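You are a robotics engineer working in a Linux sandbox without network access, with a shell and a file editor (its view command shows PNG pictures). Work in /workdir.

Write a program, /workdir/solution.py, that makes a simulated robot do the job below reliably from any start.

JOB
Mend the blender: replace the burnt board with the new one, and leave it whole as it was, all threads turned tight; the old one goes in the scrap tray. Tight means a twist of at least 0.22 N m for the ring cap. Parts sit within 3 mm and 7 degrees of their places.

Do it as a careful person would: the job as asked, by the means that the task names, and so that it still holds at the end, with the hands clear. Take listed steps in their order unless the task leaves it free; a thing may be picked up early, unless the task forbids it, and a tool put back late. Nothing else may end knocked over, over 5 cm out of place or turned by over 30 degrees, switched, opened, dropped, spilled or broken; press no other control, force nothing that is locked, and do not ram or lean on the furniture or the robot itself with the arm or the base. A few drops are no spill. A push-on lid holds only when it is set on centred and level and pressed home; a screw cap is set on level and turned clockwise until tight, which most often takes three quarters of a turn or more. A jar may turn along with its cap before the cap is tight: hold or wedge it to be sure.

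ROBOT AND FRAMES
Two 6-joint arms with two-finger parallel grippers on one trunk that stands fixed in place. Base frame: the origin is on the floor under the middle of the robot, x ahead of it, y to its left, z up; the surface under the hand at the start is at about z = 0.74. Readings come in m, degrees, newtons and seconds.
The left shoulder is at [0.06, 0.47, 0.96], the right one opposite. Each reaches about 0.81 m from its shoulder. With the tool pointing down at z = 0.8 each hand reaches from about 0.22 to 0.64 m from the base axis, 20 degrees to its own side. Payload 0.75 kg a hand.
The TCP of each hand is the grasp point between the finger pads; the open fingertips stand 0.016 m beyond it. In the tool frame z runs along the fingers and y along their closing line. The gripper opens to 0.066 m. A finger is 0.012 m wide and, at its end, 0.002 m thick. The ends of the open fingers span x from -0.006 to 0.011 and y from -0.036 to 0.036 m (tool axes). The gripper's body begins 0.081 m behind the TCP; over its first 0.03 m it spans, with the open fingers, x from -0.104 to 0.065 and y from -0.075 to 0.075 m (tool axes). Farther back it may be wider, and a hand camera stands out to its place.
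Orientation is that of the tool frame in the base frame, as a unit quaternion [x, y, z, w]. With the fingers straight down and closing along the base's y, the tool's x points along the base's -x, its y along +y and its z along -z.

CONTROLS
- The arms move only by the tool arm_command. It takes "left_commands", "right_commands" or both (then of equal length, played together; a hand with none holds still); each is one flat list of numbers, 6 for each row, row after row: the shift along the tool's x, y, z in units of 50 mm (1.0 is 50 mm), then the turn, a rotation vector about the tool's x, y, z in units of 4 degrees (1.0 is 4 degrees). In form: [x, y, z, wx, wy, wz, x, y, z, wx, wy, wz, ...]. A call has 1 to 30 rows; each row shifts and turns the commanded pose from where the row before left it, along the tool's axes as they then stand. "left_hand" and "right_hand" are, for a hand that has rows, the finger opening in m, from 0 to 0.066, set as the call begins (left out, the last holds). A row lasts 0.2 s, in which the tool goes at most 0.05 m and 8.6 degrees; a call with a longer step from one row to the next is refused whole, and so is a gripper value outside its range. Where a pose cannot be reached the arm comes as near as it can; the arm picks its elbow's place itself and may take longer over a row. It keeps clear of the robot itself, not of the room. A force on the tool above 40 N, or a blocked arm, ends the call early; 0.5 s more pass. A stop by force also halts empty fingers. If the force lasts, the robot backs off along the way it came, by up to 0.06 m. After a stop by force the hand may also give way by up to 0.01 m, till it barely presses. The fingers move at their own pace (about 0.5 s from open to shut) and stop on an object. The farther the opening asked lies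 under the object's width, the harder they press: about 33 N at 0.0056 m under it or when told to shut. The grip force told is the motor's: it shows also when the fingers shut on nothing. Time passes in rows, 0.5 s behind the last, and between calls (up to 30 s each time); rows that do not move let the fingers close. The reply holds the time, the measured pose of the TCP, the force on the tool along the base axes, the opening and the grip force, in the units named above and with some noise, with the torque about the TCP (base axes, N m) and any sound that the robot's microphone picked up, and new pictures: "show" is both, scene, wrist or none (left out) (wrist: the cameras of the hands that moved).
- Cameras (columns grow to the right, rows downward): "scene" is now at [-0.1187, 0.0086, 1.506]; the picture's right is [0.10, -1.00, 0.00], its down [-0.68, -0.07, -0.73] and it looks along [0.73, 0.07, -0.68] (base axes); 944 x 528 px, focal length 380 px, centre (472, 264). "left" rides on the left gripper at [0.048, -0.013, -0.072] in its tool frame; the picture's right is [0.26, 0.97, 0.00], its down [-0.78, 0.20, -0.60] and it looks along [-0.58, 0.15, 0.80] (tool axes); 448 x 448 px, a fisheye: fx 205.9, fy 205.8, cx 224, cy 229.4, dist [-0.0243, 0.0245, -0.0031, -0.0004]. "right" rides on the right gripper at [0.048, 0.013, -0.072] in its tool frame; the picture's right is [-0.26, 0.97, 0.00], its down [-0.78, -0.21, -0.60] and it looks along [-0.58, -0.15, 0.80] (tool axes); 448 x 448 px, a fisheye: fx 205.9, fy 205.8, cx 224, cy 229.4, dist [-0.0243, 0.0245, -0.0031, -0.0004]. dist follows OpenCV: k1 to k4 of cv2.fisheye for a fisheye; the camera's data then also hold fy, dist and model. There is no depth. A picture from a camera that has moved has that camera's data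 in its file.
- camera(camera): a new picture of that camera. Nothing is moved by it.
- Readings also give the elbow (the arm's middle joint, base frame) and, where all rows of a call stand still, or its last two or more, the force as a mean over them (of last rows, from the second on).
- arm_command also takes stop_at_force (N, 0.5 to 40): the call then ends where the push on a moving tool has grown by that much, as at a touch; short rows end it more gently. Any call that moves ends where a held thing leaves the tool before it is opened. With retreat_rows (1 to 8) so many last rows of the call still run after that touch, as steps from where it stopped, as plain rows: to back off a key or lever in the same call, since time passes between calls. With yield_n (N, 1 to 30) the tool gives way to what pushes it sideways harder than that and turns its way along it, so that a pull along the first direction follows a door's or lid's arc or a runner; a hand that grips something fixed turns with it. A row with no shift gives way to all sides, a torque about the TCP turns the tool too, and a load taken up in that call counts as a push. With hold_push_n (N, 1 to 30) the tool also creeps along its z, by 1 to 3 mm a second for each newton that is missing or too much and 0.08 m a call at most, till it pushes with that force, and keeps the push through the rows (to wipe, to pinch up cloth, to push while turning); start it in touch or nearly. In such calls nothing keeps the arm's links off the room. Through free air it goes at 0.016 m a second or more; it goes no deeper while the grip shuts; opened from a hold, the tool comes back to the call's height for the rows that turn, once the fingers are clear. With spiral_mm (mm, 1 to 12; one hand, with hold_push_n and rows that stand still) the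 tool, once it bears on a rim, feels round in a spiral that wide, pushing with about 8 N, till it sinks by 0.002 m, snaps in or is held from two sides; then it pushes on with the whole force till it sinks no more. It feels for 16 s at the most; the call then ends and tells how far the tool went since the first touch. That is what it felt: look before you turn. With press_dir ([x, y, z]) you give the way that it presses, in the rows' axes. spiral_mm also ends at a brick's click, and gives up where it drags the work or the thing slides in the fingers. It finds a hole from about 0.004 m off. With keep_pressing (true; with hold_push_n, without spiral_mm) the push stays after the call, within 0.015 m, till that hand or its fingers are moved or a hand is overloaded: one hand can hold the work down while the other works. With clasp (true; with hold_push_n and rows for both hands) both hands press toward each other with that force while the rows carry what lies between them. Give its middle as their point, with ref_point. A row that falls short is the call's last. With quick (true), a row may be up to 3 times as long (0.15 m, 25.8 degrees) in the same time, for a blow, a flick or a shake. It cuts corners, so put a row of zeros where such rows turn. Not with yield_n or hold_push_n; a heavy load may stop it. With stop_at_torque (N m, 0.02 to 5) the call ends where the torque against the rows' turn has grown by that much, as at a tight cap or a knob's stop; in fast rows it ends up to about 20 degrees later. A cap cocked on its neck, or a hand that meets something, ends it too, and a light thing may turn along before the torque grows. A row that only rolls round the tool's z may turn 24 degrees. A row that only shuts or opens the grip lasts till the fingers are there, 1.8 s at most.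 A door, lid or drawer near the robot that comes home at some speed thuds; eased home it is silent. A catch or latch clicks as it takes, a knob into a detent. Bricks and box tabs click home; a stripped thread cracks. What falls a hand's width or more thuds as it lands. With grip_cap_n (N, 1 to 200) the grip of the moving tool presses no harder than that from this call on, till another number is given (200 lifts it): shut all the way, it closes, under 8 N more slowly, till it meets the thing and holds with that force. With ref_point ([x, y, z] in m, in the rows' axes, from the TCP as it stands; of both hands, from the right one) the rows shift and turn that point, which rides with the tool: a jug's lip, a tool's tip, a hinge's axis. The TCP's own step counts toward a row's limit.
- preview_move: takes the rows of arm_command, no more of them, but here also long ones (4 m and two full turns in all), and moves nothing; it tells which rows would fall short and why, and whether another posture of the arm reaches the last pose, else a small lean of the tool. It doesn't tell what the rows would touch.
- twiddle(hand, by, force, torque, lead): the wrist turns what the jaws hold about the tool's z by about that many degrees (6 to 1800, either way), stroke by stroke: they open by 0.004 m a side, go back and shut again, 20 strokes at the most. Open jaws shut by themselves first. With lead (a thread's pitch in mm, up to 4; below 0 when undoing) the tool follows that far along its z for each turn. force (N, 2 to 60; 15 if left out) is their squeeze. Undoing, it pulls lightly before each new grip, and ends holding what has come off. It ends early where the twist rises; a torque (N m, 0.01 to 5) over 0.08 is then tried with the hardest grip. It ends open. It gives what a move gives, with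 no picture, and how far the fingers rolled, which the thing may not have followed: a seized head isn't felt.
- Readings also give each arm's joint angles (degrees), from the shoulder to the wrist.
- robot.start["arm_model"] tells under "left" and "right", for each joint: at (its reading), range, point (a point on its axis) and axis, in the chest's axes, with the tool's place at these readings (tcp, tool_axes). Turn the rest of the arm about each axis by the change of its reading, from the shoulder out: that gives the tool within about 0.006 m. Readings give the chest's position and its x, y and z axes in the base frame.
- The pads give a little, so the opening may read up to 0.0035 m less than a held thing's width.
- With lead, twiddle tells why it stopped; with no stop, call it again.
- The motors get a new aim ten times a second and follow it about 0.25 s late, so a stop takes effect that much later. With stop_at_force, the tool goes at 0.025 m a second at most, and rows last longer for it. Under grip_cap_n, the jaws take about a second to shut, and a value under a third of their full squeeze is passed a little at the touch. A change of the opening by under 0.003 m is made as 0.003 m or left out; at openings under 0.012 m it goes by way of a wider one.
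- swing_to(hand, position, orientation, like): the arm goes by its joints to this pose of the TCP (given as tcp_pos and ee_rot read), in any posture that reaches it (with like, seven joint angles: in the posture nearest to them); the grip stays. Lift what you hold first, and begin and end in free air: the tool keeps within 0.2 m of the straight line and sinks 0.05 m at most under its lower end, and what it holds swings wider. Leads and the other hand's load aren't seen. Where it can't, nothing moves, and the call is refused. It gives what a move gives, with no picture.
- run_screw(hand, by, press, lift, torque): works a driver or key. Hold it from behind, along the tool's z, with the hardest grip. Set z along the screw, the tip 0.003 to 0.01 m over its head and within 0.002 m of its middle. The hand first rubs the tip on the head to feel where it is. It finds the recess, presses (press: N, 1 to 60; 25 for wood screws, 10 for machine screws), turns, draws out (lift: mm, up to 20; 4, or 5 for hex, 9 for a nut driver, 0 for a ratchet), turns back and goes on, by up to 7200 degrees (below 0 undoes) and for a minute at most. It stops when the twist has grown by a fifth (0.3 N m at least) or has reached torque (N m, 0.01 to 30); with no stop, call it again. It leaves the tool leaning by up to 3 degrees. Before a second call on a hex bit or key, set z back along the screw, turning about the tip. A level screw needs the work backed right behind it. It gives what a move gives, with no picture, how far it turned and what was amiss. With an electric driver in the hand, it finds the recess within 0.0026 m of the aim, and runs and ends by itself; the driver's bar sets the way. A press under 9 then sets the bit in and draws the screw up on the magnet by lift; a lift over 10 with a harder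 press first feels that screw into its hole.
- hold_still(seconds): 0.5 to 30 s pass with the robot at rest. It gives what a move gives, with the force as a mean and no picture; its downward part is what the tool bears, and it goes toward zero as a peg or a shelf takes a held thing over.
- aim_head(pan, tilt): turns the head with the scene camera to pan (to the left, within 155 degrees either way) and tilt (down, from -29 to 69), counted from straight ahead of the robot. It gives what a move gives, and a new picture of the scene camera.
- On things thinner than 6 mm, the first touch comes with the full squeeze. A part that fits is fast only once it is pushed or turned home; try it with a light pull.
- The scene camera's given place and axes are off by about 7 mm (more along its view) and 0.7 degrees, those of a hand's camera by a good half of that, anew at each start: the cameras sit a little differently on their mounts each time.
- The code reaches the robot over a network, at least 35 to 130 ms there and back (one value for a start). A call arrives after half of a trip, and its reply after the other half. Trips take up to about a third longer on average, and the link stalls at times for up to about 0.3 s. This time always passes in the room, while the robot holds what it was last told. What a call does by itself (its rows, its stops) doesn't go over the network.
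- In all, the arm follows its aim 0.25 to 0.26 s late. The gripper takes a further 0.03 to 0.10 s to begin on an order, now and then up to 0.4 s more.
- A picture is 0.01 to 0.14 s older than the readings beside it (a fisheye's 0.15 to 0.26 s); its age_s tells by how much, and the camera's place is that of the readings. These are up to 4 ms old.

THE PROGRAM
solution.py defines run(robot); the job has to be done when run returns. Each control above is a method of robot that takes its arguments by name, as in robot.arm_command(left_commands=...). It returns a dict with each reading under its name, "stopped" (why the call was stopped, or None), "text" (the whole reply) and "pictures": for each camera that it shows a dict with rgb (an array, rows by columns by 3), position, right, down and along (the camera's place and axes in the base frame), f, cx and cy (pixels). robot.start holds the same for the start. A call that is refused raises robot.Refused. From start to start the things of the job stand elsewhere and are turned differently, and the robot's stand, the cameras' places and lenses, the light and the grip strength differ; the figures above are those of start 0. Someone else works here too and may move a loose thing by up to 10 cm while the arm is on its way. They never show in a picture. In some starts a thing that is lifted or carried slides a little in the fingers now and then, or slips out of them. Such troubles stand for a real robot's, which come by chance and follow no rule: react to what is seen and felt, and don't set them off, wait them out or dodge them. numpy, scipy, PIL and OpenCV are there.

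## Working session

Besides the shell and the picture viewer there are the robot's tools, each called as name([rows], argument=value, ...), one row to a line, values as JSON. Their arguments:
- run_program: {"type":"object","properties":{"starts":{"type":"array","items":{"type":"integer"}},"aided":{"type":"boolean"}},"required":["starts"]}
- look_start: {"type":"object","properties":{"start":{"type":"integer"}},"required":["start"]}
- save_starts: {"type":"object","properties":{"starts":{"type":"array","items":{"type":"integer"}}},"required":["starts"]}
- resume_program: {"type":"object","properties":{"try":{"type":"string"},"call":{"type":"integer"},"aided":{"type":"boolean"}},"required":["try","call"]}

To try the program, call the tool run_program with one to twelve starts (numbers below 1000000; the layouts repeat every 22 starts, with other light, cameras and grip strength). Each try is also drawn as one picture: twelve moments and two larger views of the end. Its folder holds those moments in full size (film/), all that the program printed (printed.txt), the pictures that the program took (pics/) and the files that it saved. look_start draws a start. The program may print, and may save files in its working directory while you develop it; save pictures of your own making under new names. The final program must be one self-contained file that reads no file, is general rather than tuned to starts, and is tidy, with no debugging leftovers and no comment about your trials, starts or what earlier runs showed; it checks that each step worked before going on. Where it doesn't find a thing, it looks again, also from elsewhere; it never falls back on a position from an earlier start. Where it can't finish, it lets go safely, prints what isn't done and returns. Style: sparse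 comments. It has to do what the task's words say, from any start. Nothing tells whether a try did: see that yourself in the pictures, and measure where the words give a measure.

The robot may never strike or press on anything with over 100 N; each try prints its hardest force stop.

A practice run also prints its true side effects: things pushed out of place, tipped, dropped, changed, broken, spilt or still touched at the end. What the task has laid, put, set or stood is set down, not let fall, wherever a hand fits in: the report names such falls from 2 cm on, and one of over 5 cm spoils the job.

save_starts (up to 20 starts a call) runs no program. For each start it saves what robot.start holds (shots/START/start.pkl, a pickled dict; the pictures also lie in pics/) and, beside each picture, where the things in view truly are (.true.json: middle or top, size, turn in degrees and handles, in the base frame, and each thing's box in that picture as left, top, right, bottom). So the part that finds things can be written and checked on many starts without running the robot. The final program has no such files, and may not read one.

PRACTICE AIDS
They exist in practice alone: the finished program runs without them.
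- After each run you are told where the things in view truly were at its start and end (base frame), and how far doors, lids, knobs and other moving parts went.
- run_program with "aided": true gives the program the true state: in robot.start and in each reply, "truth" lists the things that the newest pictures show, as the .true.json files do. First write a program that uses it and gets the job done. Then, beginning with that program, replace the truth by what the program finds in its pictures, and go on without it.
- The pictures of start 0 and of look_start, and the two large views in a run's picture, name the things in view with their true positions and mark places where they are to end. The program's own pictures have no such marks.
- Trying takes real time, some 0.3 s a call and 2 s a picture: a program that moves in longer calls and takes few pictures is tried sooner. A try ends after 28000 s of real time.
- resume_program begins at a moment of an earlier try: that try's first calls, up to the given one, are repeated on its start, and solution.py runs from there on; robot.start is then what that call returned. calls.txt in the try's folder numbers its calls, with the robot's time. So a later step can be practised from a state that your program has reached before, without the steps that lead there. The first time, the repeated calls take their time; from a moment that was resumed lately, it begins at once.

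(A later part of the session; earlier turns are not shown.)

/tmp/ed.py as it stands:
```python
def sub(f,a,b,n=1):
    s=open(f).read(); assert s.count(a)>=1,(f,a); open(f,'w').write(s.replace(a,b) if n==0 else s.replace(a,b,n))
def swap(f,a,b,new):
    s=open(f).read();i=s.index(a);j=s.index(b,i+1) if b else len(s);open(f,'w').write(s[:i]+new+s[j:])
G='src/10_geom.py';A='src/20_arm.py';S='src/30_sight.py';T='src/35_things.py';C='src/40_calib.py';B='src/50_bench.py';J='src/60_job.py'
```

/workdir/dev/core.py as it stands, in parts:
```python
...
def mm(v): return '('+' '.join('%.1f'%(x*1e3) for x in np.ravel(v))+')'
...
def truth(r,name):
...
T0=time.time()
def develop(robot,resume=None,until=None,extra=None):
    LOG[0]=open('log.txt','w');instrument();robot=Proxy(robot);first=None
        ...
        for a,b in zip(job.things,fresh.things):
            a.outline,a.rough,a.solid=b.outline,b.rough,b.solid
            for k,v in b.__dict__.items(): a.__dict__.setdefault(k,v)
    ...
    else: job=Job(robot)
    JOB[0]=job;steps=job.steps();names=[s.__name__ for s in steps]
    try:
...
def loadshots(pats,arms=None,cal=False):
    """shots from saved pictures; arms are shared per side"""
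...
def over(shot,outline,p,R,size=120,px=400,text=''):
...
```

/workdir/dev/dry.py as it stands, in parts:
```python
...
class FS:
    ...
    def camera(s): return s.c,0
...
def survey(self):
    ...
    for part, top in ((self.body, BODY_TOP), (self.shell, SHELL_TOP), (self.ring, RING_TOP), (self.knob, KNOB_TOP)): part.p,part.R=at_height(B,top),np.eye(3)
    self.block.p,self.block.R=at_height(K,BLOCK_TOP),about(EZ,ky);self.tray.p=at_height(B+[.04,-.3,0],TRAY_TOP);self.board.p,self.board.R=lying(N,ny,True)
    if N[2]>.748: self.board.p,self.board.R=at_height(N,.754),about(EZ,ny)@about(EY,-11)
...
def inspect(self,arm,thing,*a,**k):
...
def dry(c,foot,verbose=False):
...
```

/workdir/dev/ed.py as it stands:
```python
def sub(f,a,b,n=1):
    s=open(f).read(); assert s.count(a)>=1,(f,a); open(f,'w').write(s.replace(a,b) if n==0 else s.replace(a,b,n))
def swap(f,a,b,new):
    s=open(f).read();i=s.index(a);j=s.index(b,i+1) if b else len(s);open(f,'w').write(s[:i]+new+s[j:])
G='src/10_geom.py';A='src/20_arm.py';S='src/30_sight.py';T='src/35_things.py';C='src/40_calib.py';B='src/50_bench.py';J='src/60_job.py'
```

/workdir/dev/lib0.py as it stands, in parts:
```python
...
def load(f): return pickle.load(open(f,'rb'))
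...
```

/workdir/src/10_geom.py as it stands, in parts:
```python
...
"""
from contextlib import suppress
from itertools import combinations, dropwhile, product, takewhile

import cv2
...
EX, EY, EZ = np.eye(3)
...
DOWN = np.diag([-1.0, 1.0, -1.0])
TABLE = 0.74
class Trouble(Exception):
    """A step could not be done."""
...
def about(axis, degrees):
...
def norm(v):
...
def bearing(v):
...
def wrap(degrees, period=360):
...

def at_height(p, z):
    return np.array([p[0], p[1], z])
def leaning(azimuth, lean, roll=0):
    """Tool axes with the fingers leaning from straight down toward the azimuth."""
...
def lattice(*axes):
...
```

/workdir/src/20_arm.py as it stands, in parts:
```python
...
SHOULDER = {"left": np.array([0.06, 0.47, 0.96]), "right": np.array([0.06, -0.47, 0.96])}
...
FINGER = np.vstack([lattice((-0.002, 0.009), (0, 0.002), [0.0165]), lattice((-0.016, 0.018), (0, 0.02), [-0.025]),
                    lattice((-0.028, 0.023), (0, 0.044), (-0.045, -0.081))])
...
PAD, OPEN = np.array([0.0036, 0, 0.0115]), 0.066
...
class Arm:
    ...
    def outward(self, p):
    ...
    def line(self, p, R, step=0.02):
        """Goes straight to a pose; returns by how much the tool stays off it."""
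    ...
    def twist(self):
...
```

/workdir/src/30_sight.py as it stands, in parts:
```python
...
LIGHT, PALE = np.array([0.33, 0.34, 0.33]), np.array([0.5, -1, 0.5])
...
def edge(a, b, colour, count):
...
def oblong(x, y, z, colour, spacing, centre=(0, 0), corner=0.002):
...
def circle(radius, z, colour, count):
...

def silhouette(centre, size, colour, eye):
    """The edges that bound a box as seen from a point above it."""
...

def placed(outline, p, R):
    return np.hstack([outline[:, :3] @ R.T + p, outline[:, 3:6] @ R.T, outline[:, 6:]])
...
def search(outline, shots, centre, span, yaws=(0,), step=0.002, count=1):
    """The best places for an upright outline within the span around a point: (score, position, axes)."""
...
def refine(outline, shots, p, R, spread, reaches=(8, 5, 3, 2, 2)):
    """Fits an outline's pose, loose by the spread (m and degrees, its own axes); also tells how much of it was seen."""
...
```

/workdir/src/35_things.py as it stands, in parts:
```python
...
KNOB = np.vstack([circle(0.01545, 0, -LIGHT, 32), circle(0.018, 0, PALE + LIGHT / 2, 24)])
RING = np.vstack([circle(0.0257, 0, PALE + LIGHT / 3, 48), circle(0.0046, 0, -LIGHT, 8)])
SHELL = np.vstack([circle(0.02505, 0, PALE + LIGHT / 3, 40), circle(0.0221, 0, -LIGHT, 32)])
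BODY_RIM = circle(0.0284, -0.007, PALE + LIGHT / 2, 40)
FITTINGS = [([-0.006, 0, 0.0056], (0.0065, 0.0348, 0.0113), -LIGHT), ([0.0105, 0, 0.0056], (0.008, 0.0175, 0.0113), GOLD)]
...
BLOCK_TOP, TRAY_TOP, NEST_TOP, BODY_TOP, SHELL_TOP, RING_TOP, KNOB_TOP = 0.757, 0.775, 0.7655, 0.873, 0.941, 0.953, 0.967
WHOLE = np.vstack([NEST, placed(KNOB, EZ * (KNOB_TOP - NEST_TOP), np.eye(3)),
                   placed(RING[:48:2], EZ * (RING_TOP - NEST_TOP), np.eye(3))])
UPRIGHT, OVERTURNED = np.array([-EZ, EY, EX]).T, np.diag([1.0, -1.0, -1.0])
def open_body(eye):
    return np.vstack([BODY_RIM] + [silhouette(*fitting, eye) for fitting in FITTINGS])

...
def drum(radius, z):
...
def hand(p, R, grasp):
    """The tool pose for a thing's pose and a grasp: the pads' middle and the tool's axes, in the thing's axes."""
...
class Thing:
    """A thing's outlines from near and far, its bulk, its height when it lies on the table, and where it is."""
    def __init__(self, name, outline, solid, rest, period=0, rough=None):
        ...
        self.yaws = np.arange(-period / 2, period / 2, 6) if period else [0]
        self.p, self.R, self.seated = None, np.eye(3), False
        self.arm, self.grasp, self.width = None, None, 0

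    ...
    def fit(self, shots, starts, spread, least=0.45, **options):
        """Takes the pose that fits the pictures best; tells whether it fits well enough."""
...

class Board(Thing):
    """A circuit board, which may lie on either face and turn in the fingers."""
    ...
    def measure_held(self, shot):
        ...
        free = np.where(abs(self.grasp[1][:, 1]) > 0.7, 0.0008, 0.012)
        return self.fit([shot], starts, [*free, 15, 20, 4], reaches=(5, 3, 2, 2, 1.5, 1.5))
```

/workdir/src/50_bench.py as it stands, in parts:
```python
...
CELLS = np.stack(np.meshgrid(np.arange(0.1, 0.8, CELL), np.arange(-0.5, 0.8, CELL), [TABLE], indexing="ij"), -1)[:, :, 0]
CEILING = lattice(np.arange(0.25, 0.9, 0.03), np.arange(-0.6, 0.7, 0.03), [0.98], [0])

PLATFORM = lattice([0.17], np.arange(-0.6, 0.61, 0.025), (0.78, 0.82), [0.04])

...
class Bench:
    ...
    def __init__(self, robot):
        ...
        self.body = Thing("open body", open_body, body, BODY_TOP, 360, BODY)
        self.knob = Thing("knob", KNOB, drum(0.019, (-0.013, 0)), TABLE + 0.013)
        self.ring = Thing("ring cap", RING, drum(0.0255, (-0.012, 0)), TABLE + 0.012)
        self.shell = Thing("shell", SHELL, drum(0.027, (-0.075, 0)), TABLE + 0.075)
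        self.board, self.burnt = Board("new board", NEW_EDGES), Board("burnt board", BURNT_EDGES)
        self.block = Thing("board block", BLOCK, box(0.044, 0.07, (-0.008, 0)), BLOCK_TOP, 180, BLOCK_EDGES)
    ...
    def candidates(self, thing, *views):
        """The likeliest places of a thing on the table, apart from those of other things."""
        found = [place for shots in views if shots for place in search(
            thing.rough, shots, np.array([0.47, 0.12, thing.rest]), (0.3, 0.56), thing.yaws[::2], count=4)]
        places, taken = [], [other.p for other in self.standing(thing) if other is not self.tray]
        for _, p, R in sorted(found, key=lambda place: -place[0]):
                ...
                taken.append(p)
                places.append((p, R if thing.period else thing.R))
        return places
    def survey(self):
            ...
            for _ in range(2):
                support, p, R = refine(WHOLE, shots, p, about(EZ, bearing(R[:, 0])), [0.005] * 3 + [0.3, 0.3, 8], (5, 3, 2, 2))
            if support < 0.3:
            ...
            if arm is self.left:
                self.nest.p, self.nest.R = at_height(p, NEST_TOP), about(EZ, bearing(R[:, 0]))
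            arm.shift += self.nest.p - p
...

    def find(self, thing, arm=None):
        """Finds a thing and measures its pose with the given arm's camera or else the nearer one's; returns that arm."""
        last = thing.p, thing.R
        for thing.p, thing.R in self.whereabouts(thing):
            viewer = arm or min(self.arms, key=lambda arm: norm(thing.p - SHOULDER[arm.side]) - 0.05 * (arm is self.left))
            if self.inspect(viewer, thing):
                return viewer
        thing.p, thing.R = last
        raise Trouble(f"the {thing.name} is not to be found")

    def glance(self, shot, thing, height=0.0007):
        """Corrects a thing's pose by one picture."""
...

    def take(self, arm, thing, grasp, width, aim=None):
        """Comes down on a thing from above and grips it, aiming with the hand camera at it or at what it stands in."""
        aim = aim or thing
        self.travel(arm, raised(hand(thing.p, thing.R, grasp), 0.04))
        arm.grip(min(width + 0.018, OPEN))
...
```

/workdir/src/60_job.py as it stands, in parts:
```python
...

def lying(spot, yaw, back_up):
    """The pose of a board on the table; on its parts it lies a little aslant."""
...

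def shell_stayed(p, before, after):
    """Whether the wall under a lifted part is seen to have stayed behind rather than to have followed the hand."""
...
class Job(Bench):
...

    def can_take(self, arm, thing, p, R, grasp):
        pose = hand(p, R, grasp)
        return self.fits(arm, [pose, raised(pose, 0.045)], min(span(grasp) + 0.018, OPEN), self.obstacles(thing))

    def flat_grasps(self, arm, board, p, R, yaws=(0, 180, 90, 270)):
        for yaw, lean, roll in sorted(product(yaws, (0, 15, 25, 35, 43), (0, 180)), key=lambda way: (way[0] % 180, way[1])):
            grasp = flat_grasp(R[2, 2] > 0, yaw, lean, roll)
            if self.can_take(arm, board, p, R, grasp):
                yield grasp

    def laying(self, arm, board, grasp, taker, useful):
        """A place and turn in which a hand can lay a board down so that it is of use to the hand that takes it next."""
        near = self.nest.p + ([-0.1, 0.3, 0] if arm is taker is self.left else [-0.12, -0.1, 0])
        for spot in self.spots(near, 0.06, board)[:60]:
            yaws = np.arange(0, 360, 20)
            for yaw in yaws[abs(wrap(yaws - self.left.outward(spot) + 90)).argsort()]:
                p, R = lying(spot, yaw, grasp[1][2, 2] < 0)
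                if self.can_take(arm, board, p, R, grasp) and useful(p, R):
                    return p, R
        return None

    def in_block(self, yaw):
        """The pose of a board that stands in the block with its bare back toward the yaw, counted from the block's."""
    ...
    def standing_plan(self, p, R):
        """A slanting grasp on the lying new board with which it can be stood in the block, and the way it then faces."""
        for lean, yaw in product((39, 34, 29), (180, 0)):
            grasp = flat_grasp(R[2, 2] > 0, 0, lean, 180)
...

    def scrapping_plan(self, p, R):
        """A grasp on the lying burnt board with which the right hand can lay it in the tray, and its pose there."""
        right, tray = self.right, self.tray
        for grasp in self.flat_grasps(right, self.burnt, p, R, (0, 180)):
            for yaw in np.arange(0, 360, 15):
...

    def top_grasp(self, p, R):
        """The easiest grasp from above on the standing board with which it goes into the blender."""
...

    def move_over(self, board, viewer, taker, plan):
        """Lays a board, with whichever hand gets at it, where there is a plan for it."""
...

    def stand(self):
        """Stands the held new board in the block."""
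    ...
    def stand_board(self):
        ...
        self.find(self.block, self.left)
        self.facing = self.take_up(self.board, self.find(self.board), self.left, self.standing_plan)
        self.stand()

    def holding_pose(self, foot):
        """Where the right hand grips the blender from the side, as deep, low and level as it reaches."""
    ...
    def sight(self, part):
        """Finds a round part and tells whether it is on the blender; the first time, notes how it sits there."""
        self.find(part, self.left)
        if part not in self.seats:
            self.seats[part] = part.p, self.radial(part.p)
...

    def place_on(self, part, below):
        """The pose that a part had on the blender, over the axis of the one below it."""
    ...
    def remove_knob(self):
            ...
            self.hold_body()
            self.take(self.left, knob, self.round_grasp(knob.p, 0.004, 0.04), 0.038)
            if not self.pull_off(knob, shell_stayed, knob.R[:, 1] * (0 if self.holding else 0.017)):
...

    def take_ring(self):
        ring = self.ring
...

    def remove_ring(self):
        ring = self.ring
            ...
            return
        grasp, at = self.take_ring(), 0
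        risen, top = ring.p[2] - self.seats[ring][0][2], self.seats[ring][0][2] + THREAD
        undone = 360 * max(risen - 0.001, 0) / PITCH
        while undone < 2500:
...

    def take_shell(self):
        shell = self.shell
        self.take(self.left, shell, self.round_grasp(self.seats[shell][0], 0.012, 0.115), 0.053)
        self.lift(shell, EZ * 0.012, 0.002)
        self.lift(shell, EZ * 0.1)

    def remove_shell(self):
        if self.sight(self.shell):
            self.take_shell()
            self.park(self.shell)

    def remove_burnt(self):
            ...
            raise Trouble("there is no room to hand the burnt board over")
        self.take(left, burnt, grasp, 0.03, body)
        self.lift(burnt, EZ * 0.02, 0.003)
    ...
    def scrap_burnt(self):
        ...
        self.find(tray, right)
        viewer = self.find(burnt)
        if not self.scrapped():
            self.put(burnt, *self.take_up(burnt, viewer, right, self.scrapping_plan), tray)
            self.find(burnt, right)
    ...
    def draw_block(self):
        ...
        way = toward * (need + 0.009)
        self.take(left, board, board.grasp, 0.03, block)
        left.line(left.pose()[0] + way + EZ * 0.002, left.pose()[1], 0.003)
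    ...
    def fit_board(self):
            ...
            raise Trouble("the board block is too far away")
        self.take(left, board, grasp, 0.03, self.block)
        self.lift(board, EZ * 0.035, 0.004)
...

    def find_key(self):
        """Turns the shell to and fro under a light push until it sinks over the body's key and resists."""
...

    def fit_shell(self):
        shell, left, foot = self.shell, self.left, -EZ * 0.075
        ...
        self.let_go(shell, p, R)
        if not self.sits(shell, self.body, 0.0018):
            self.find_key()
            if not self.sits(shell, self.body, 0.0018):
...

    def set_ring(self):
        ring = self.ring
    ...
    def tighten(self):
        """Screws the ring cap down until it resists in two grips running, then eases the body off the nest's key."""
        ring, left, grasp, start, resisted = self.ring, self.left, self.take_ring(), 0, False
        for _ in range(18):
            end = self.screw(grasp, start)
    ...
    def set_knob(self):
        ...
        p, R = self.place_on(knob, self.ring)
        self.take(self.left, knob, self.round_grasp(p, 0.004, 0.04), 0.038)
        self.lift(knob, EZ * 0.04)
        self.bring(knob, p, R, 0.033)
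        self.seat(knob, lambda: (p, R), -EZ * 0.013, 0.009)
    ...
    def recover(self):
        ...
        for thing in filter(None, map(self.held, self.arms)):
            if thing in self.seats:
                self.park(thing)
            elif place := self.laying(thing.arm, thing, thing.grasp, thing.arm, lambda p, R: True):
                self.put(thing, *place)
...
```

```bash
cd /workdir && python - <<'E'
import sys; sys.path.insert(0,'dev')
from ed import *
sub(G,'from contextlib import suppress\n','from contextlib import suppress\nfrom functools import partial\n')
sub(G,'def at_height(p, z):','def level(R):\n    return about(EZ, bearing(R[:, 0]))\n\n\ndef at_height(p, z):')
swap(S,'def silhouette(','def placed(','''def silhouette(corners, colour, eye):
    """The edges that bound a convex solid as seen from a point."""
    rays = Rotation.align_vectors([-EZ], [corners.mean(0) - eye])[0].apply(corners - eye)
    corners = corners[ConvexHull(rays[:, :2] / -rays[:, 2:]).vertices]
    return np.vstack([edge(a, b, colour, int(norm(b - a) / 0.003)) for a, b in zip(corners, np.roll(corners, -1, 0))])


''')
sub(T,'''    return np.vstack([BODY_RIM] + [silhouette(*fitting, eye) for fitting in FITTINGS])''',
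'''    corners = lattice(*[(-0.5, 0.5)] * 3)
    return np.vstack([BODY_RIM] + [silhouette(centre + corners * size, colour, eye) for centre, size, colour in FITTINGS])''')
sub(T,'''        self.p, self.R, self.seated = None, np.eye(3), False
''','''        self.looks = [(self.rough, rest, self.yaws)]
        self.p, self.R, self.seated, self.seen_by = None, np.eye(3), False, None
''')
sub(T,'''class Board(Thing):''','''class Part(Thing):
    """A round part of the blender. A fall may leave it on its side or upside down."""

    def __init__(self, name, face, colour, top, foot, height, depth):
        super().__init__(name, face, drum((top + foot) / 2, (-height, 0)), TABLE + height)
        self.diameter, self.height, self.depth = top + foot, height, depth
        rims = np.vstack([circle(top, 0, colour, 24), circle(foot, -height, colour, 24)])
        self.contour = partial(silhouette, rims[:, :3], colour)
        self.looks += [(oblong(height, top + foot, 0, colour, 0.004), TABLE + foot, np.arange(0, 180, 6)),
                       (circle(foot, 0, colour, 32), self.rest, [0])]

    def resting(self, spot, R):
        return at_height(spot + R[:, 2] * self.height / 2, TABLE - (self.solid @ R[2]).min()), R

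    def measure(self, shots):
        self.outline, middle = self.rough, self.p - self.R[:, 2] * self.height / 2
        if self.p[2] > BODY_TOP:
            return super().measure(shots)
        for quarters, (rough, z, yaws) in enumerate(self.looks):
            _, spot, R = search(rough, shots, at_height(middle, z), 0.02, yaws, 0.001)[0]
            ways = [R @ about(EZ, yaw) @ about(EY, 90 * quarters) for yaw in (0, 180)] if quarters else [level(self.R)]
            free = quarters % 2
            if self.fit(shots, [self.resting(spot, way) for way in ways], [0.003, 0.003, 0.004, 0.5 + 5 * free, 0.5 + free, 0], 0.6):
                return True
            self.outline = self.contour
        return False

    def span(self, grasp):
        return self.diameter

    def grasps(self, R, leans=(0, 15, -15, 28, -28, 40, -40), rolls=(0, 180)):
        """Grasps across it as it lies; one that leans by over 45 degrees serves to turn it a quarter toward upright."""
        tipped = 90 * round(np.arccos(R[2, 2].clip(-1, 1)) / (np.pi / 2))
        for lean, azimuth, roll in product(leans, [0] if tipped == 90 else range(0, 360, 30), rolls):
            depth = np.interp(tipped - lean, (45, 125), (self.depth, self.height - self.depth))
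            yield -EZ * depth, leaning(azimuth, tipped - lean, roll)

    def lying(self, spot, yaw, grasp):
        """Its pose on the table, that way up in which the fingers point down most steeply."""
        toward = grasp[1][:, 2]
        tipped = 90 * round(np.arccos(-toward[2].clip(-1, 1)) / (np.pi / 2))
        return self.resting(spot, about(EZ, yaw) @ about(EY, tipped) @ about(EZ, -bearing(toward)))


class Board(Thing):''')
sub(T,'''        return self.fit([shot], starts, [*free, 15, 20, 4], reaches=(5, 3, 2, 2, 1.5, 1.5))
''','''        return self.fit([shot], starts, [*free, 15, 20, 4], reaches=(5, 3, 2, 2, 1.5, 1.5))

    def span(self, grasp):
        return 0.052 if abs(grasp[1][0, 1]) > 0.7 else 0.03

    def grasps(self, R, leans=(0, 15, 25, 35, 43), rolls=(0, 180), yaws=(0, 180, 90, 270)):
        """Grasps as it lies, by its edges and then by its ends; if it lies flat the fingertips touch the table."""
        for yaw, lean, roll in sorted(product(yaws, leans, rolls), key=lambda way: way[0] % 180 * 100 + leans.index(way[1])):
            axes, by_ends = leaning(yaw, lean, roll), yaw % 180 != 0
            sink = -((FINGER - PAD) @ axes[2]).min()
            if R[2, 2] > 0:
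                yield np.array([0 if by_ends else -0.011, 0, sink - (0.004 if by_ends else 0.0055)]), axes
            else:
                yield np.array([0 if by_ends else -0.016, 0, 0.0015 - sink]), OVERTURNED @ axes

    def lying(self, spot, yaw, grasp):
        """Its pose on the table, with the hand above it; on its parts it lies a little aslant."""
        if grasp[1][2, 2] < 0:
            return at_height(spot, TABLE + 0.0072), about(EZ, yaw) @ about(EY, 4)
        return at_height(spot, TABLE + 0.0008), about(EZ, yaw) @ OVERTURNED
''')
sub(B,'[0.98], [0])\n\nPLATFORM','[0.98], [0])\nPLATFORM')
swap(B,'        self.knob = Thing(','        self.board, self.burnt','''        self.knob = Part("knob", KNOB, PALE, 0.019, 0.019, 0.013, 0.004)
        self.ring = Part("ring cap", RING, PALE + LIGHT / 3, 0.0257, 0.0257, 0.012, 0.0035)
        self.shell = Part("shell", SHELL, PALE - LIGHT / 2, 0.025, 0.0282, 0.075, 0.012)
''')
swap(B,'        found = [place for shots in views','        places, taken','''        found = [place for shots, (rough, z, yaws) in product(filter(None, views), thing.looks)
                 for place in search(rough, shots, np.array([0.47, 0.12, z]), (0.3, 0.56), yaws[::2], count=4)]
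''')
sub(B,'places.append((p, R if thing.period else thing.R))','places.append((p, R if thing.period else level(thing.R)))')
sub(B,'refine(WHOLE, shots, p, about(EZ, bearing(R[:, 0])),','refine(WHOLE, shots, p, level(R),')
sub(B,'at_height(p, NEST_TOP), about(EZ, bearing(R[:, 0]))','at_height(p, NEST_TOP), level(R)')
swap(B,'    def find(self','    def glance(','''    def find(self, thing, arm=None):
        """Finds a thing and measures its pose with the given arm's camera or else the nearer one's."""
        last = thing.p, thing.R
        for thing.p, thing.R in self.whereabouts(thing):
            thing.seen_by = arm or min(self.arms, key=lambda arm: norm(thing.p - SHOULDER[arm.side]) - 0.05 * (arm is self.left))
            if self.inspect(thing.seen_by, thing):
                return
        thing.p, thing.R = last
        raise Trouble(f"the {thing.name} is not to be found")

''')
sub(B,'def take(self, arm, thing, grasp, width, aim=None):','def take(self, arm, thing, grasp, aim=None):')
sub(B,'        aim = aim or thing\n','        aim, width = aim or thing, thing.span(grasp)\n')
swap(J,'def lying(spot','def shell_stayed','')
swap(J,'    def can_take(','    def in_block(','''    def can_take(self, arm, thing, p, R, grasp):
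        pose = hand(p, R, grasp)
        return self.fits(arm, [pose, raised(pose, 0.045)], min(thing.span(grasp) + 0.018, OPEN), self.obstacles(thing))

    def grasps(self, arm, thing, p, R, **ways):
        return (grasp for grasp in thing.grasps(R, **ways) if self.can_take(arm, thing, p, R, grasp))

    def laying(self, arm, thing, grasp, taker, useful):
        """A place and turn in which a hand can lay a thing down so that it is of use to the hand that takes it next."""
        near = self.nest.p + ([-0.1, 0.3, 0] if arm is taker is self.left else [-0.12, -0.1, 0])
        for spot in self.spots(near, 0.06, thing)[:60]:
            yaws = np.arange(0, 360, 20)
            for yaw in yaws[abs(wrap(yaws - self.left.outward(spot) + 90)).argsort()]:
                p, R = thing.lying(spot, yaw, grasp)
                if self.can_take(arm, thing, p, R, grasp) and useful(p, R):
                    return p, R
        return None

''')
swap(J,'        for lean, yaw in product((39, 34, 29)','    def scrapping_plan','''        for grasp in self.grasps(self.left, self.board, p, R, leans=(39, 34, 29), rolls=[180], yaws=[0]):
            for yaw in (180, 0):
                poses = [raised(hand(*self.in_block(yaw), grasp), height) for height in (0, 0.03)]
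                if self.fits(self.left, poses, 0.046, self.obstacles(self.board)):
                    return grasp, yaw
        return None

''')
swap(J,'        right, tray = self.right, self.tray\n        for grasp in self.flat','    def top_grasp','''        right, burnt, tray = self.right, self.burnt, self.tray
        for grasp in self.grasps(right, burnt, p, R, yaws=(0, 180)):
            for yaw in np.arange(0, 360, 15):
                place = raised(burnt.lying(tray.p, right.outward(tray.p) + yaw, grasp), 0.004)
                if self.can_take(right, burnt, *place, grasp):
                    return grasp, place
        return None

''')
swap(J,'    def move_over(','    def stand(self)','''    def move_over(self, thing, taker, plan):
        """Lays a thing, with whichever hand gets at it, where there is a plan for it."""
        for arm in self.arms:
            if next(self.grasps(arm, thing, thing.p, thing.R), None):
                if arm is not thing.seen_by:
                    self.find(thing, arm)
                for grasp in self.grasps(arm, thing, thing.p, thing.R):
                    place = self.laying(arm, thing, grasp, taker, plan)
                    if place:
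                        self.take(arm, thing, grasp)
                        self.lift(thing, EZ * 0.03)
                        self.put(thing, *place)
                        return self.find(thing, taker)
        raise Trouble(f"neither hand can get at the {thing.name}")

    def take_up(self, thing, arm, plan):
        """Picks a thing that has just been found up by a plan, moving it first if there is none; returns the rest of the plan."""
        if not plan(thing.p, thing.R):
            self.move_over(thing, arm, plan)
        if arm is not thing.seen_by:
            self.find(thing, arm)
        if not plan(thing.p, thing.R):
            raise Trouble(f"the {thing.name} does not lie well")
        grasp, rest = plan(thing.p, thing.R)
        self.take(arm, thing, grasp)
        self.lift(thing, EZ * 0.04)
        return rest

    def fetch(self, part, grasp):
        """Picks a round part up from the table; one that has fallen over is first set up, by quarter turns."""
        left = self.left

        def plan(p, R):
            if R[2, 2] > 0.7:
                return self.can_take(left, part, p, R, grasp) and (grasp, True)
            return next(((tipping, False) for tipping in self.grasps(left, part, p, R, leans=(52, 48), rolls=[180])), None)

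        for _ in range(5):
            if self.take_up(part, left, plan):
                return
            self.put(part, *self.laying(left, part, part.grasp, left, plan))
            self.find(part)
        raise Trouble(f"the {part.name} cannot be set upright")

''')
sub(J,'''        self.facing = self.take_up(self.board, self.find(self.board), self.left, self.standing_plan)''','''        self.find(self.board)
        self.facing = self.take_up(self.board, self.left, self.standing_plan)''')
swap(J,'        self.find(part, self.left)\n        if part not in','    def place_on','''        self.find(part)
        part.seated = part.p[2] > BODY_TOP
        if part.R[2, 2] > 0.7:
            part.R = level(part.R) if part is self.shell and part in self.seats else self.radial(part.p)
        self.seats.setdefault(part, (part.p, part.R))
        return part.seated

''')
sub(J,'self.round_grasp(knob.p, 0.004, 0.04), 0.038)','self.round_grasp(knob.p, knob.depth, 0.04))')
swap(J,'    def take_ring(','    def remove_ring','''    def ring_grasp(self):
        return self.round_grasp(self.seats[self.ring][0], self.ring.depth, 0.04, STROKE)

''')
sub(J,'        grasp, at = self.take_ring(), 0\n','        grasp, at = self.ring_grasp(), 0\n        self.take(self.left, ring, grasp)\n')
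swap(J,'    def take_shell(','    def remove_shell','''    def take_shell(self):
        shell = self.shell
        grasp = self.round_grasp(self.seats[shell][0], shell.depth, 0.115)
        if not shell.seated:
            return self.fetch(shell, grasp)
        self.take(self.left, shell, grasp)
        self.lift(shell, EZ * 0.012, 0.002)
        self.lift(shell, EZ * 0.1)

''')
sub(J,'self.take(left, burnt, grasp, 0.03, body)','self.take(left, burnt, grasp, body)')
sub(J,'        viewer = self.find(burnt)\n','        self.find(burnt)\n')
sub(J,'self.take_up(burnt, viewer, right,','self.take_up(burnt, right,')
sub(J,'self.take(left, board, board.grasp, 0.03, block)','self.take(left, board, board.grasp, block)')
sub(J,'self.take(left, board, grasp, 0.03, self.block)','self.take(left, board, grasp, self.block)')
swap(J,'    def find_key(','    def fit_shell','''    def find_key(self, start):
        """Turns the shell through one stroke under a light push, until it sinks over the body's key and resists."""
        shell, left = self.shell, self.left
        shell.R, p = self.radial(shell.p, start), shell.p - EZ * 0.004
        self.take(left, shell, self.round_grasp(p, shell.depth, 0.04, STROKE))
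        for angle in np.r_[start:HIGH:4, HIGH:LOW:-4]:
            left.line(*hand(p, self.radial(p, angle), shell.grasp))
            if abs(left.twist()) > 0.3:
                left.line(*hand(p, self.radial(p, angle + 8 * np.sign(left.twist())), shell.grasp))
                break
        self.let_go(shell, *self.seats[shell])

''')
swap(J,'        if not self.sits(shell, self.body, 0.0018):\n            self.find_key()','    def set_ring','''        for start in (0, HIGH, HIGH, HIGH):
            if self.sits(shell, self.body, 0.0018):
                return
            if shell.seated:
                self.find_key(start)
        raise Trouble("the shell does not sit right")

''')
sub(J,'''        self.take_ring()
        self.lift(ring, EZ * 0.04)
''','''        self.fetch(ring, self.ring_grasp())
''')
sub(J,'''        ring, left, grasp, start, resisted = self.ring, self.left, self.take_ring(), 0, False
''','''        ring, left, grasp, start, resisted = self.ring, self.left, self.ring_grasp(), 0, False
        self.take(left, ring, grasp)
''')
sub(J,'''        self.take(self.left, knob, self.round_grasp(p, 0.004, 0.04), 0.038)
        self.lift(knob, EZ * 0.04)
''','''        self.fetch(knob, self.round_grasp(p, knob.depth, 0.04))
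''')
sub(J,'''            if thing in self.seats:
                self.park(thing)
            elif place :=''','''            if place :=''')
sub(J,'''            else:
                self.stand()
''','''            elif thing is self.board:
                self.stand()
''')
sub('dev/core.py','a.outline,a.rough,a.solid=b.outline,b.rough,b.solid','a.__class__=b.__class__;a.outline,a.rough,a.solid=b.outline,b.rough,b.solid\n            for k in("looks","contour","diameter","depth"):\n                if hasattr(b,k): setattr(a,k,getattr(b,k))')
sub('dev/dry.py','self.board.p,self.board.R=lying(N,ny,True)','self.board.p,self.board.R=self.board.lying(N,ny,(0,DOWN))')
E
grep -n "flat_grasp\|span(\|take_ring\|lying(" src/*.py; python -c "import scipy; print(scipy.__version__)"; time python dev/dry.py 0 4 9 17 2>&1 | tail
```

```text
src/35_things.py:120:    def span(self, grasp):
src/35_things.py:130:    def lying(self, spot, yaw, grasp):
src/35_things.py:161:    def span(self, grasp):
src/35_things.py:174:    def lying(self, spot, yaw, grasp):
src/50_bench.py:196:        aim, width = aim or thing, thing.span(grasp)
src/60_job.py:33:        return self.fits(arm, [pose, raised(pose, 0.045)], min(thing.span(grasp) + 0.018, OPEN), self.obstacles(thing))
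src/60_job.py:44:                p, R = thing.lying(spot, yaw, grasp)
src/60_job.py:79:                place = raised(burnt.lying(tray.p, right.outward(tray.p) + yaw, grasp), 0.004)
1.16.1
0 [0.42 0.07] [ 0.519 -0.025] 126.0 ok calls 636 t 1526 pics 100 cpu 15
4 [0.52 0.17] [0.637 0.351] -24.0 ok calls 643 t 1498 pics 101 cpu 12
9 [0.47 0.07] [0.51  0.174] -31.0 ok calls 628 t 1485 pics 98 cpu 13
17 [0.37 0.12] [ 0.364 -0.015] 259.0 ok calls 628 t 1502 pics 98 cpu 13
real	0m54.759s
user	0m53.481s
sys	0m0.435s
```

```bash
cd /workdir && cat > dev/t_part.py <<'E'
import sys; sys.path.insert(0,'/workdir/dev')
import core
from core import *
job=Job(type('R',(),dict(start=pickle.load(open('/workdir/shots/0/start.pkl','rb')))))
P={'knob':job.knob,'ring':job.ring,'shell':job.shell}
_r=core.refine
def refine(*a,**k):
    r=_r(*a,**k);print('%.2f'%r[0],end=' ');return r
core.refine=refine
ims=[]
for spec in sys.argv[1:]:
    run,name,*ns=spec.split(':');part=P[name]
    shots=loadshots([f'/workdir/runs/{run}/p{int(n):03d}*.pkl' for n in ns],cal=True)
    t=truth({'truth':shots[0].truth},part.name) or truth({'truth':shots[-1].truth},part.name)
    c=np.array(t['centre']) if t else shots[0].things[part.name][0]
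    part.p,part.R=at_height(c+[.008,-.006,0],part.rest),np.eye(3)
    ok=part.measure(shots);print(spec,ok,mm(part.p-part.R[:,2]*part.height/2),'axis',part.R[:,2].round(2),t and (t['centre'],t['yaw'],t['tilt']))
    for s in shots:
        o=part.outline((s.camera()[0]-part.p)@part.R) if callable(part.outline) else part.outline
        ims.append(over(s,o,part.p,part.R,px=300,text=spec))
while len(ims)%6: ims.append(ims[0]*0)
cv2.imwrite('/tmp/a.png',np.vstack([np.hstack(ims[i:i+6]) for i in range(0,len(ims),6)]))
E
ls runs/066_start11 | grep -i "p12[0-6]"; python dev/t_part.py 067_start6:knob:0:1 067_start6:knob:4:5 067_start6:ring:10:11 067_start6:ring:14:15 067_start6:shell:20:21 066_start11:shell:122:123
```

```text
p120_left_inspect-shell.pkl
p121_left_take-shell.pkl
p122_left_inspect-shell.pkl
p123_left_inspect-shell.pkl
p124_left_inspect-shell.pkl
p125_left_inspect-shell.pkl
p126_left_inspect-shell.pkl
0.98 067_start6:knob:0:1 True (431.6 520.1 746.4) axis [0. 0. 1.] ([0.431, 0.522, 0.746], -37.0, 0)
0.18 0.28 0.28 0.20 0.20 067_start6:knob:4:5 False (468.0 520.0 746.5) axis [0. 0. 1.] ([0.46, 0.526, 0.759], 0.0, 90)
0.09 0.69 0.69 067_start6:ring:10:11 True (438.2 428.5 765.3) axis [1.   0.   0.06] ([0.437, 0.431, 0.766], 90.0, 90)
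1.00 067_start6:ring:14:15 True (431.2 429.3 744.9) axis [0. 0. 1.] None
0.09 0.56 0.71 067_start6:shell:20:21 True (408.1 579.9 767.8) axis [-1.    0.01 -0.03] None
0.28 0.75 0.60 066_start11:shell:122:123 True (484.9 496.3 766.0) axis [0.08 1.   0.01] ([0.489, 0.484, 0.767], -3.0, 92)
```

View /tmp/a.png

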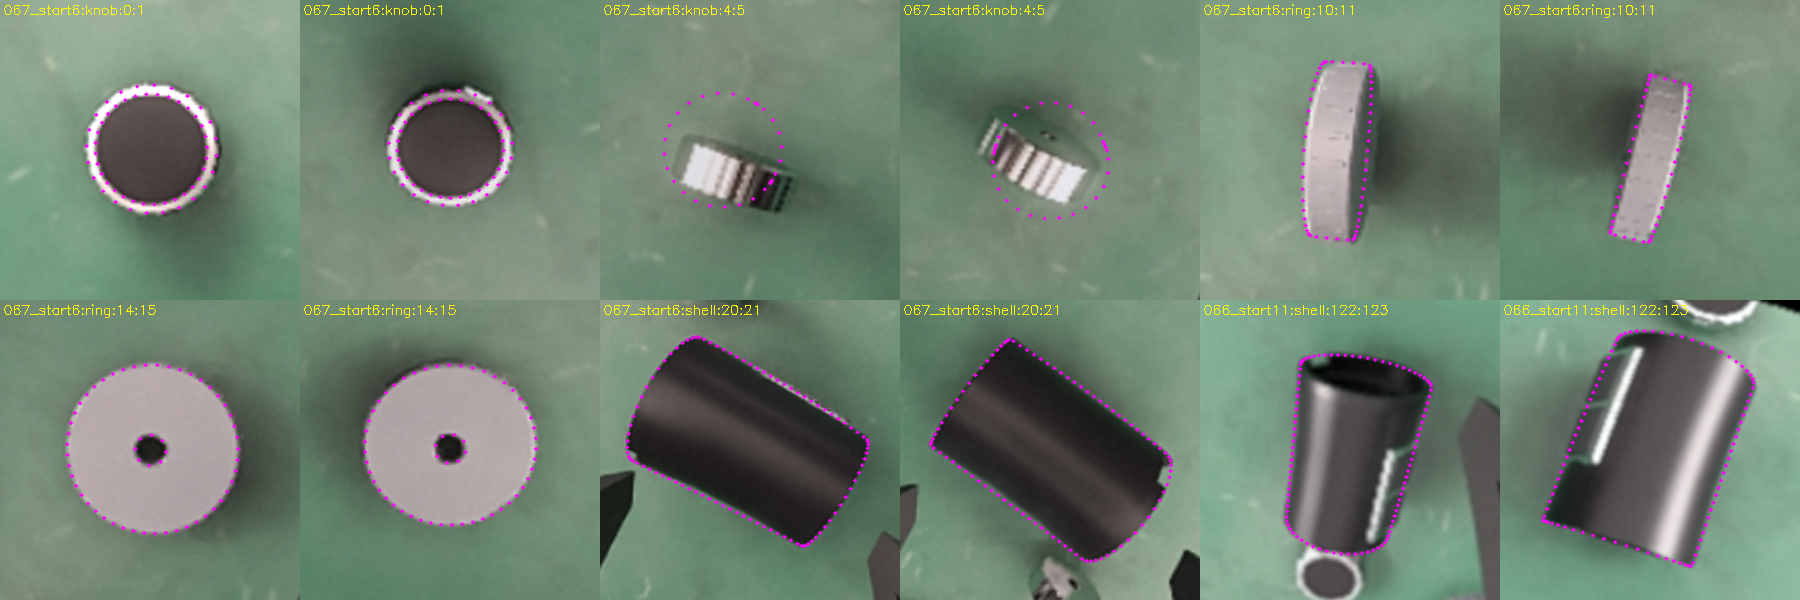

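```bash
cd /workdir && cat > /tmp/t2.py <<'E'
import sys; sys.path.insert(0,'/workdir/dev')
import core
from core import *
job=Job(type('R',(),dict(start=pickle.load(open('/workdir/shots/0/start.pkl','rb')))))
shots=loadshots(['/workdir/runs/067_start6/p004*.pkl','/workdir/runs/067_start6/p005*.pkl'],cal=True)
ims=[]
for cut in(.2,.45,.68):
  for col in (PALE,PALE+LIGHT/4):
    rims=np.vstack([circle(.0188,z,col,24) for z in(0,-.013)])[:,:3];rims=rims[rims[:,0]<-cut*.0188]
    o=partial(silhouette,rims,col)
    s,spot,R=search(oblong(.013,.028,0,col,.004),shots,np.array([.468,.52,TABLE+.034]),.02,np.arange(0,180,6),.001)[0]
    p,R=job.knob.resting(spot,R@about(EY,90));f,p,R=refine(o,shots,p,R,[.003,.003,.004,5,1.5,0])
    print(cut,round(s,2),mm(spot),round(f,2),mm(p-R[:,2]*.0065),R[:,2].round(2))
    ims+=[over(s,o((s.camera()[0]-p)@R),p,R,px=300,size=80) for s in shots]
cv2.imwrite('/tmp/a.png',np.vstack([np.hstack(ims[i:i+4]) for i in range(0,len(ims),4)]))
# shell dims
for run,ns in(('067_start6',(20,21)),('066_start11',(122,123))):
    shots=loadshots([f'/workdir/runs/{run}/p{n:03d}*.pkl' for n in ns],cal=True)
    for top,foot,col in((.025,.0282,PALE-LIGHT/2),(.0248,.028,PALE-LIGHT/2),(.025,.0278,PALE-LIGHT/2),(.0253,.0285,PALE-LIGHT/2),(.0245,.0285,PALE-LIGHT/2),(.025,.0282,PALE),(.025,.0282,PALE-LIGHT/4)):
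        part=Part('s',SHELL,col,top,foot,.075,.012);c={20:[.408,.58,0],122:[.485,.496,0]}[ns[0]];a={20:180,122:85}[ns[0]]
        print(top,foot,col.round(2),[round(refine(part.contour,shots,*part.resting(np.array(c),about(EZ,a+y)@about(EY,90)),[.003,.003,.004,5,1.5,0])[0],2) for y in(0,180)])
E
python /tmp/t2.py
```

```text
0.2 0.45 (461.0 524.0 774.0) 0.42 (461.7 524.9 758.7) [-0.02  1.    0.02]
0.2 0.51 (459.0 524.0 774.0) 0.23 (458.7 525.1 759.0) [-0.    1.    0.01]
0.45 0.45 (461.0 524.0 774.0) 0.56 (459.6 524.6 759.1) [-0.03  1.    0.  ]
0.45 0.51 (459.0 524.0 774.0) 0.52 (459.9 524.7 759.3) [-0.02  1.    0.  ]
0.68 0.45 (461.0 524.0 774.0) 0.82 (460.4 524.5 759.8) [0. 1. 0.]
0.68 0.51 (459.0 524.0 774.0) 0.7 (460.7 524.6 757.9) [-0.03  1.    0.  ]
0.025 0.0282 [ 0.34 -1.17  0.34] [np.float64(0.7), np.float64(0.6)]
0.0248 0.028 [ 0.34 -1.17  0.34] [np.float64(0.72), np.float64(0.6)]
0.025 0.0278 [ 0.34 -1.17  0.34] [np.float64(0.72), np.float64(0.62)]
0.0253 0.0285 [ 0.34 -1.17  0.34] [np.float64(0.67), np.float64(0.59)]
0.0245 0.0285 [ 0.34 -1.17  0.34] [np.float64(0.71), np.float64(0.47)]
0.025 0.0282 [ 0.5 -1.   0.5] [np.float64(0.69), np.float64(0.48)]
0.025 0.0282 [ 0.42 -1.08  0.42] [np.float64(0.69), np.float64(0.59)]
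0.025 0.0282 [ 0.34 -1.17  0.34] [np.float64(0.75), np.float64(0.66)]
0.0248 0.028 [ 0.34 -1.17  0.34] [np.float64(0.78), np.float64(0.66)]
0.025 0.0278 [ 0.34 -1.17  0.34] [np.float64(0.79), np.float64(0.66)]
0.0253 0.0285 [ 0.34 -1.17  0.34] [np.float64(0.76), np.float64(0.64)]
0.0245 0.0285 [ 0.34 -1.17  0.34] [np.float64(0.72), np.float64(0.65)]
0.025 0.0282 [ 0.5 -1.   0.5] [np.float64(0.65), np.float64(0.57)]
0.025 0.0282 [ 0.42 -1.08  0.42] [np.float64(0.74), np.float64(0.64)]
```

View /tmp/a.png

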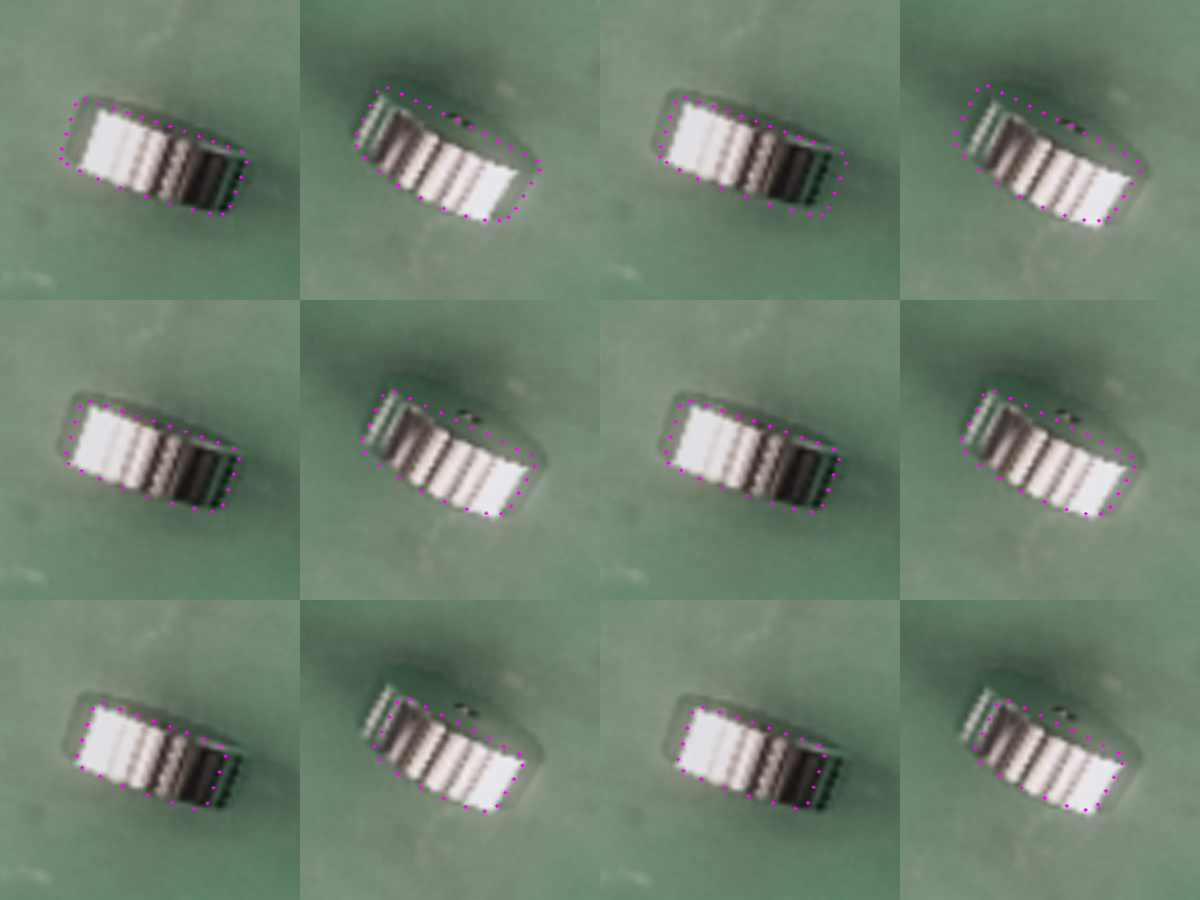

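```bash
cd /workdir && python - <<'E'
import sys; sys.path.insert(0,'dev')
from ed import *
swap(T,'class Part(Thing):','    def span(self, grasp):','''class Part(Thing):
    """A round part of the blender. A fall may leave it on its side or upside down."""

    def __init__(self, name, face, colour, top, foot, height, depth, chrome=False):
        super().__init__(name, face, drum((top + foot) / 2, (-height, 0)), TABLE + height)
        self.diameter, self.height, self.depth = top + foot, height, depth
        rims = np.vstack([circle(top, 0, colour, 24), circle(foot, -height, colour, 24)])[:, :3]
        # Chrome mirrors the table except where it faces up.
        rims = rims[rims[:, 0] < -0.68 * top] if chrome else rims
        self.outlines = face, partial(silhouette, rims, colour), circle(foot, height, colour, 32)
        self.looks += [(oblong(height, np.ptp(rims[:, 1]), 0, colour, 0.004), TABLE + foot - rims[:, 0].mean(), range(0, 180, 6)),
                       (circle(foot, 0, colour, 32), self.rest, [0])]

    def resting(self, spot, R):
        return at_height(spot + R[:, 2] * self.height / 2, TABLE - (self.solid @ R[2]).min()), R

    def measure(self, shots):
        self.outline, middle = self.outlines[0], self.p - self.R[:, 2] * self.height / 2
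        if self.p[2] > BODY_TOP:
            return super().measure(shots)
        for tipped, self.outline, (rough, z, yaws) in zip((0, 90, 180), self.outlines, self.looks):
            _, spot, R = search(rough, shots, at_height(middle, z), 0.02, yaws, 0.001)[0]
            ways, tilts = [level(self.R) @ about(EY, tipped)], (0.5, 0.5)
            if tipped == 90:
                ways, tilts = [R @ about(EZ, yaw) @ about(EY, 90) for yaw in (0, 180)], (5, 1.5)
                ways = [way for way in ways if way[:, 2] @ self.R[:, 2] > -0.5]
            if self.fit(shots, [self.resting(spot, way) for way in ways], [0.003, 0.003, 0.004, *tilts, 0], 0.6):
                return True
        return False

''')
sub(B,'0.019, 0.019, 0.013, 0.004)','0.0188, 0.0188, 0.013, 0.004, chrome=True)')
sub(B,'0.025, 0.0282, 0.075','0.0248, 0.028, 0.075')
swap(J,'        for start in (0, HIGH, HIGH, HIGH):','    def set_ring','''        for start in (0, HIGH, HIGH, HIGH):
            if self.sits(shell, self.body, 0.0018):
                return
            if not shell.seated:
                break
            self.find_key(start)
        raise Trouble("the shell does not sit right")

''')
sub('dev/core.py','("looks","contour","diameter","depth")','("looks","outlines","diameter","depth")')
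sub('dev/core.py','def develop(robot,resume=None,until=None,extra=None):','def develop(robot,resume=None,until=None,extra=None,begin=None,prepare=None):')
sub('dev/core.py','JOB[0]=job;steps=job.steps();names=[s.__name__ for s in steps]','JOB[0]=job;steps=job.steps();names=[s.__name__ for s in steps];first=begin or first\n    if prepare: prepare(job,robot)')
E
python dev/t_part.py 067_start6:knob:0:1 067_start6:knob:4:5 067_start6:ring:10:11 067_start6:shell:20:21 066_start11:shell:122:123
grep CHECKPOINT runs/067_start6/log.txt; tail -3 runs/067_start6/calls.txt; cat dev/stub.py
cat > solution.py <<'E'
import sys; sys.path.insert(0,'/workdir/dev')
from core import *
def prepare(job,robot):
    for part in(job.knob,job.ring,job.shell):
        part.p=at_height(part.p+[.02,.02,0],part.rest);part.R=np.eye(3)
def run(robot): develop(robot,resume=('067_start6','flipped'),begin='fit_shell',prepare=prepare)
E
```

```text
0.98 067_start6:knob:0:1 True (431.6 520.1 746.4) axis [0. 0. 1.] ([0.431, 0.522, 0.746], -37.0, 0)
0.18 0.82 0.82 067_start6:knob:4:5 True (460.4 524.4 759.8) axis [-0.  1.  0.] ([0.46, 0.526, 0.759], 0.0, 90)
0.09 0.69 0.69 067_start6:ring:10:11 True (438.2 428.5 765.3) axis [1.   0.   0.06] ([0.437, 0.431, 0.766], 90.0, 90)
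0.09 0.59 0.71 067_start6:shell:20:21 True (408.1 579.9 767.8) axis [-1.    0.01 -0.03] None
0.28 0.78 0.62 066_start11:shell:122:123 True (484.9 496.3 766.3) axis [0.07 1.   0.01] ([0.489, 0.484, 0.767], -3.0, 92)
== CHECKPOINT fit_shell call 591 t 1225.3 real 0 cpu 1
== CHECKPOINT flipped call 855 t 1738.9 real 121 cpu 8
853 1733.6 s arm_command
854 1738.1 s arm_command
855 1738.9 s swing_to
import sys; sys.path.insert(0,'/workdir/dev')
from core import *
def run(robot): develop(robot)
```

resume_program(try="067_start6", call=855, aided=true)

```text
start 6: the program ran to its end; ended at 2632 s after 548 calls; force stops 0; side effects: rw shell is still touched; picture: runs/068_start6/film.png
truly, at the start (base frame, m): new board middle [0.481, 0.225, 0.744], turned 4.0 degrees; handle shell middle [0.42, 0.12, 0.903], turned -90.0 degrees; ring cap middle [0.42, 0.12, 0.947], turned -90.0 degrees; top knob middle [0.42, 0.12, 0.96], turned -90.0 degrees; scrap tray top [0.46, -0.18, 0.744], turned -90.0 degrees; blender body middle [0.42, 0.12, 0.854], turned -90.0 degrees; scrap tray middle [0.46, -0.18, 0.757], turned -90.0 degrees; board block middle [0.48, 0.32, 0.748], turned -90.0 degrees
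truly, at the end (base frame, m): 
fit_shell: the shell does not go into its place
fit_shell: the shell does not go into its place
fit_shell: the shell does not go into its place
fit_shell: the shell does not go into its place
fit_shell: the shell does not go into its place
FAILED in fit_shell Trouble('given up')
```

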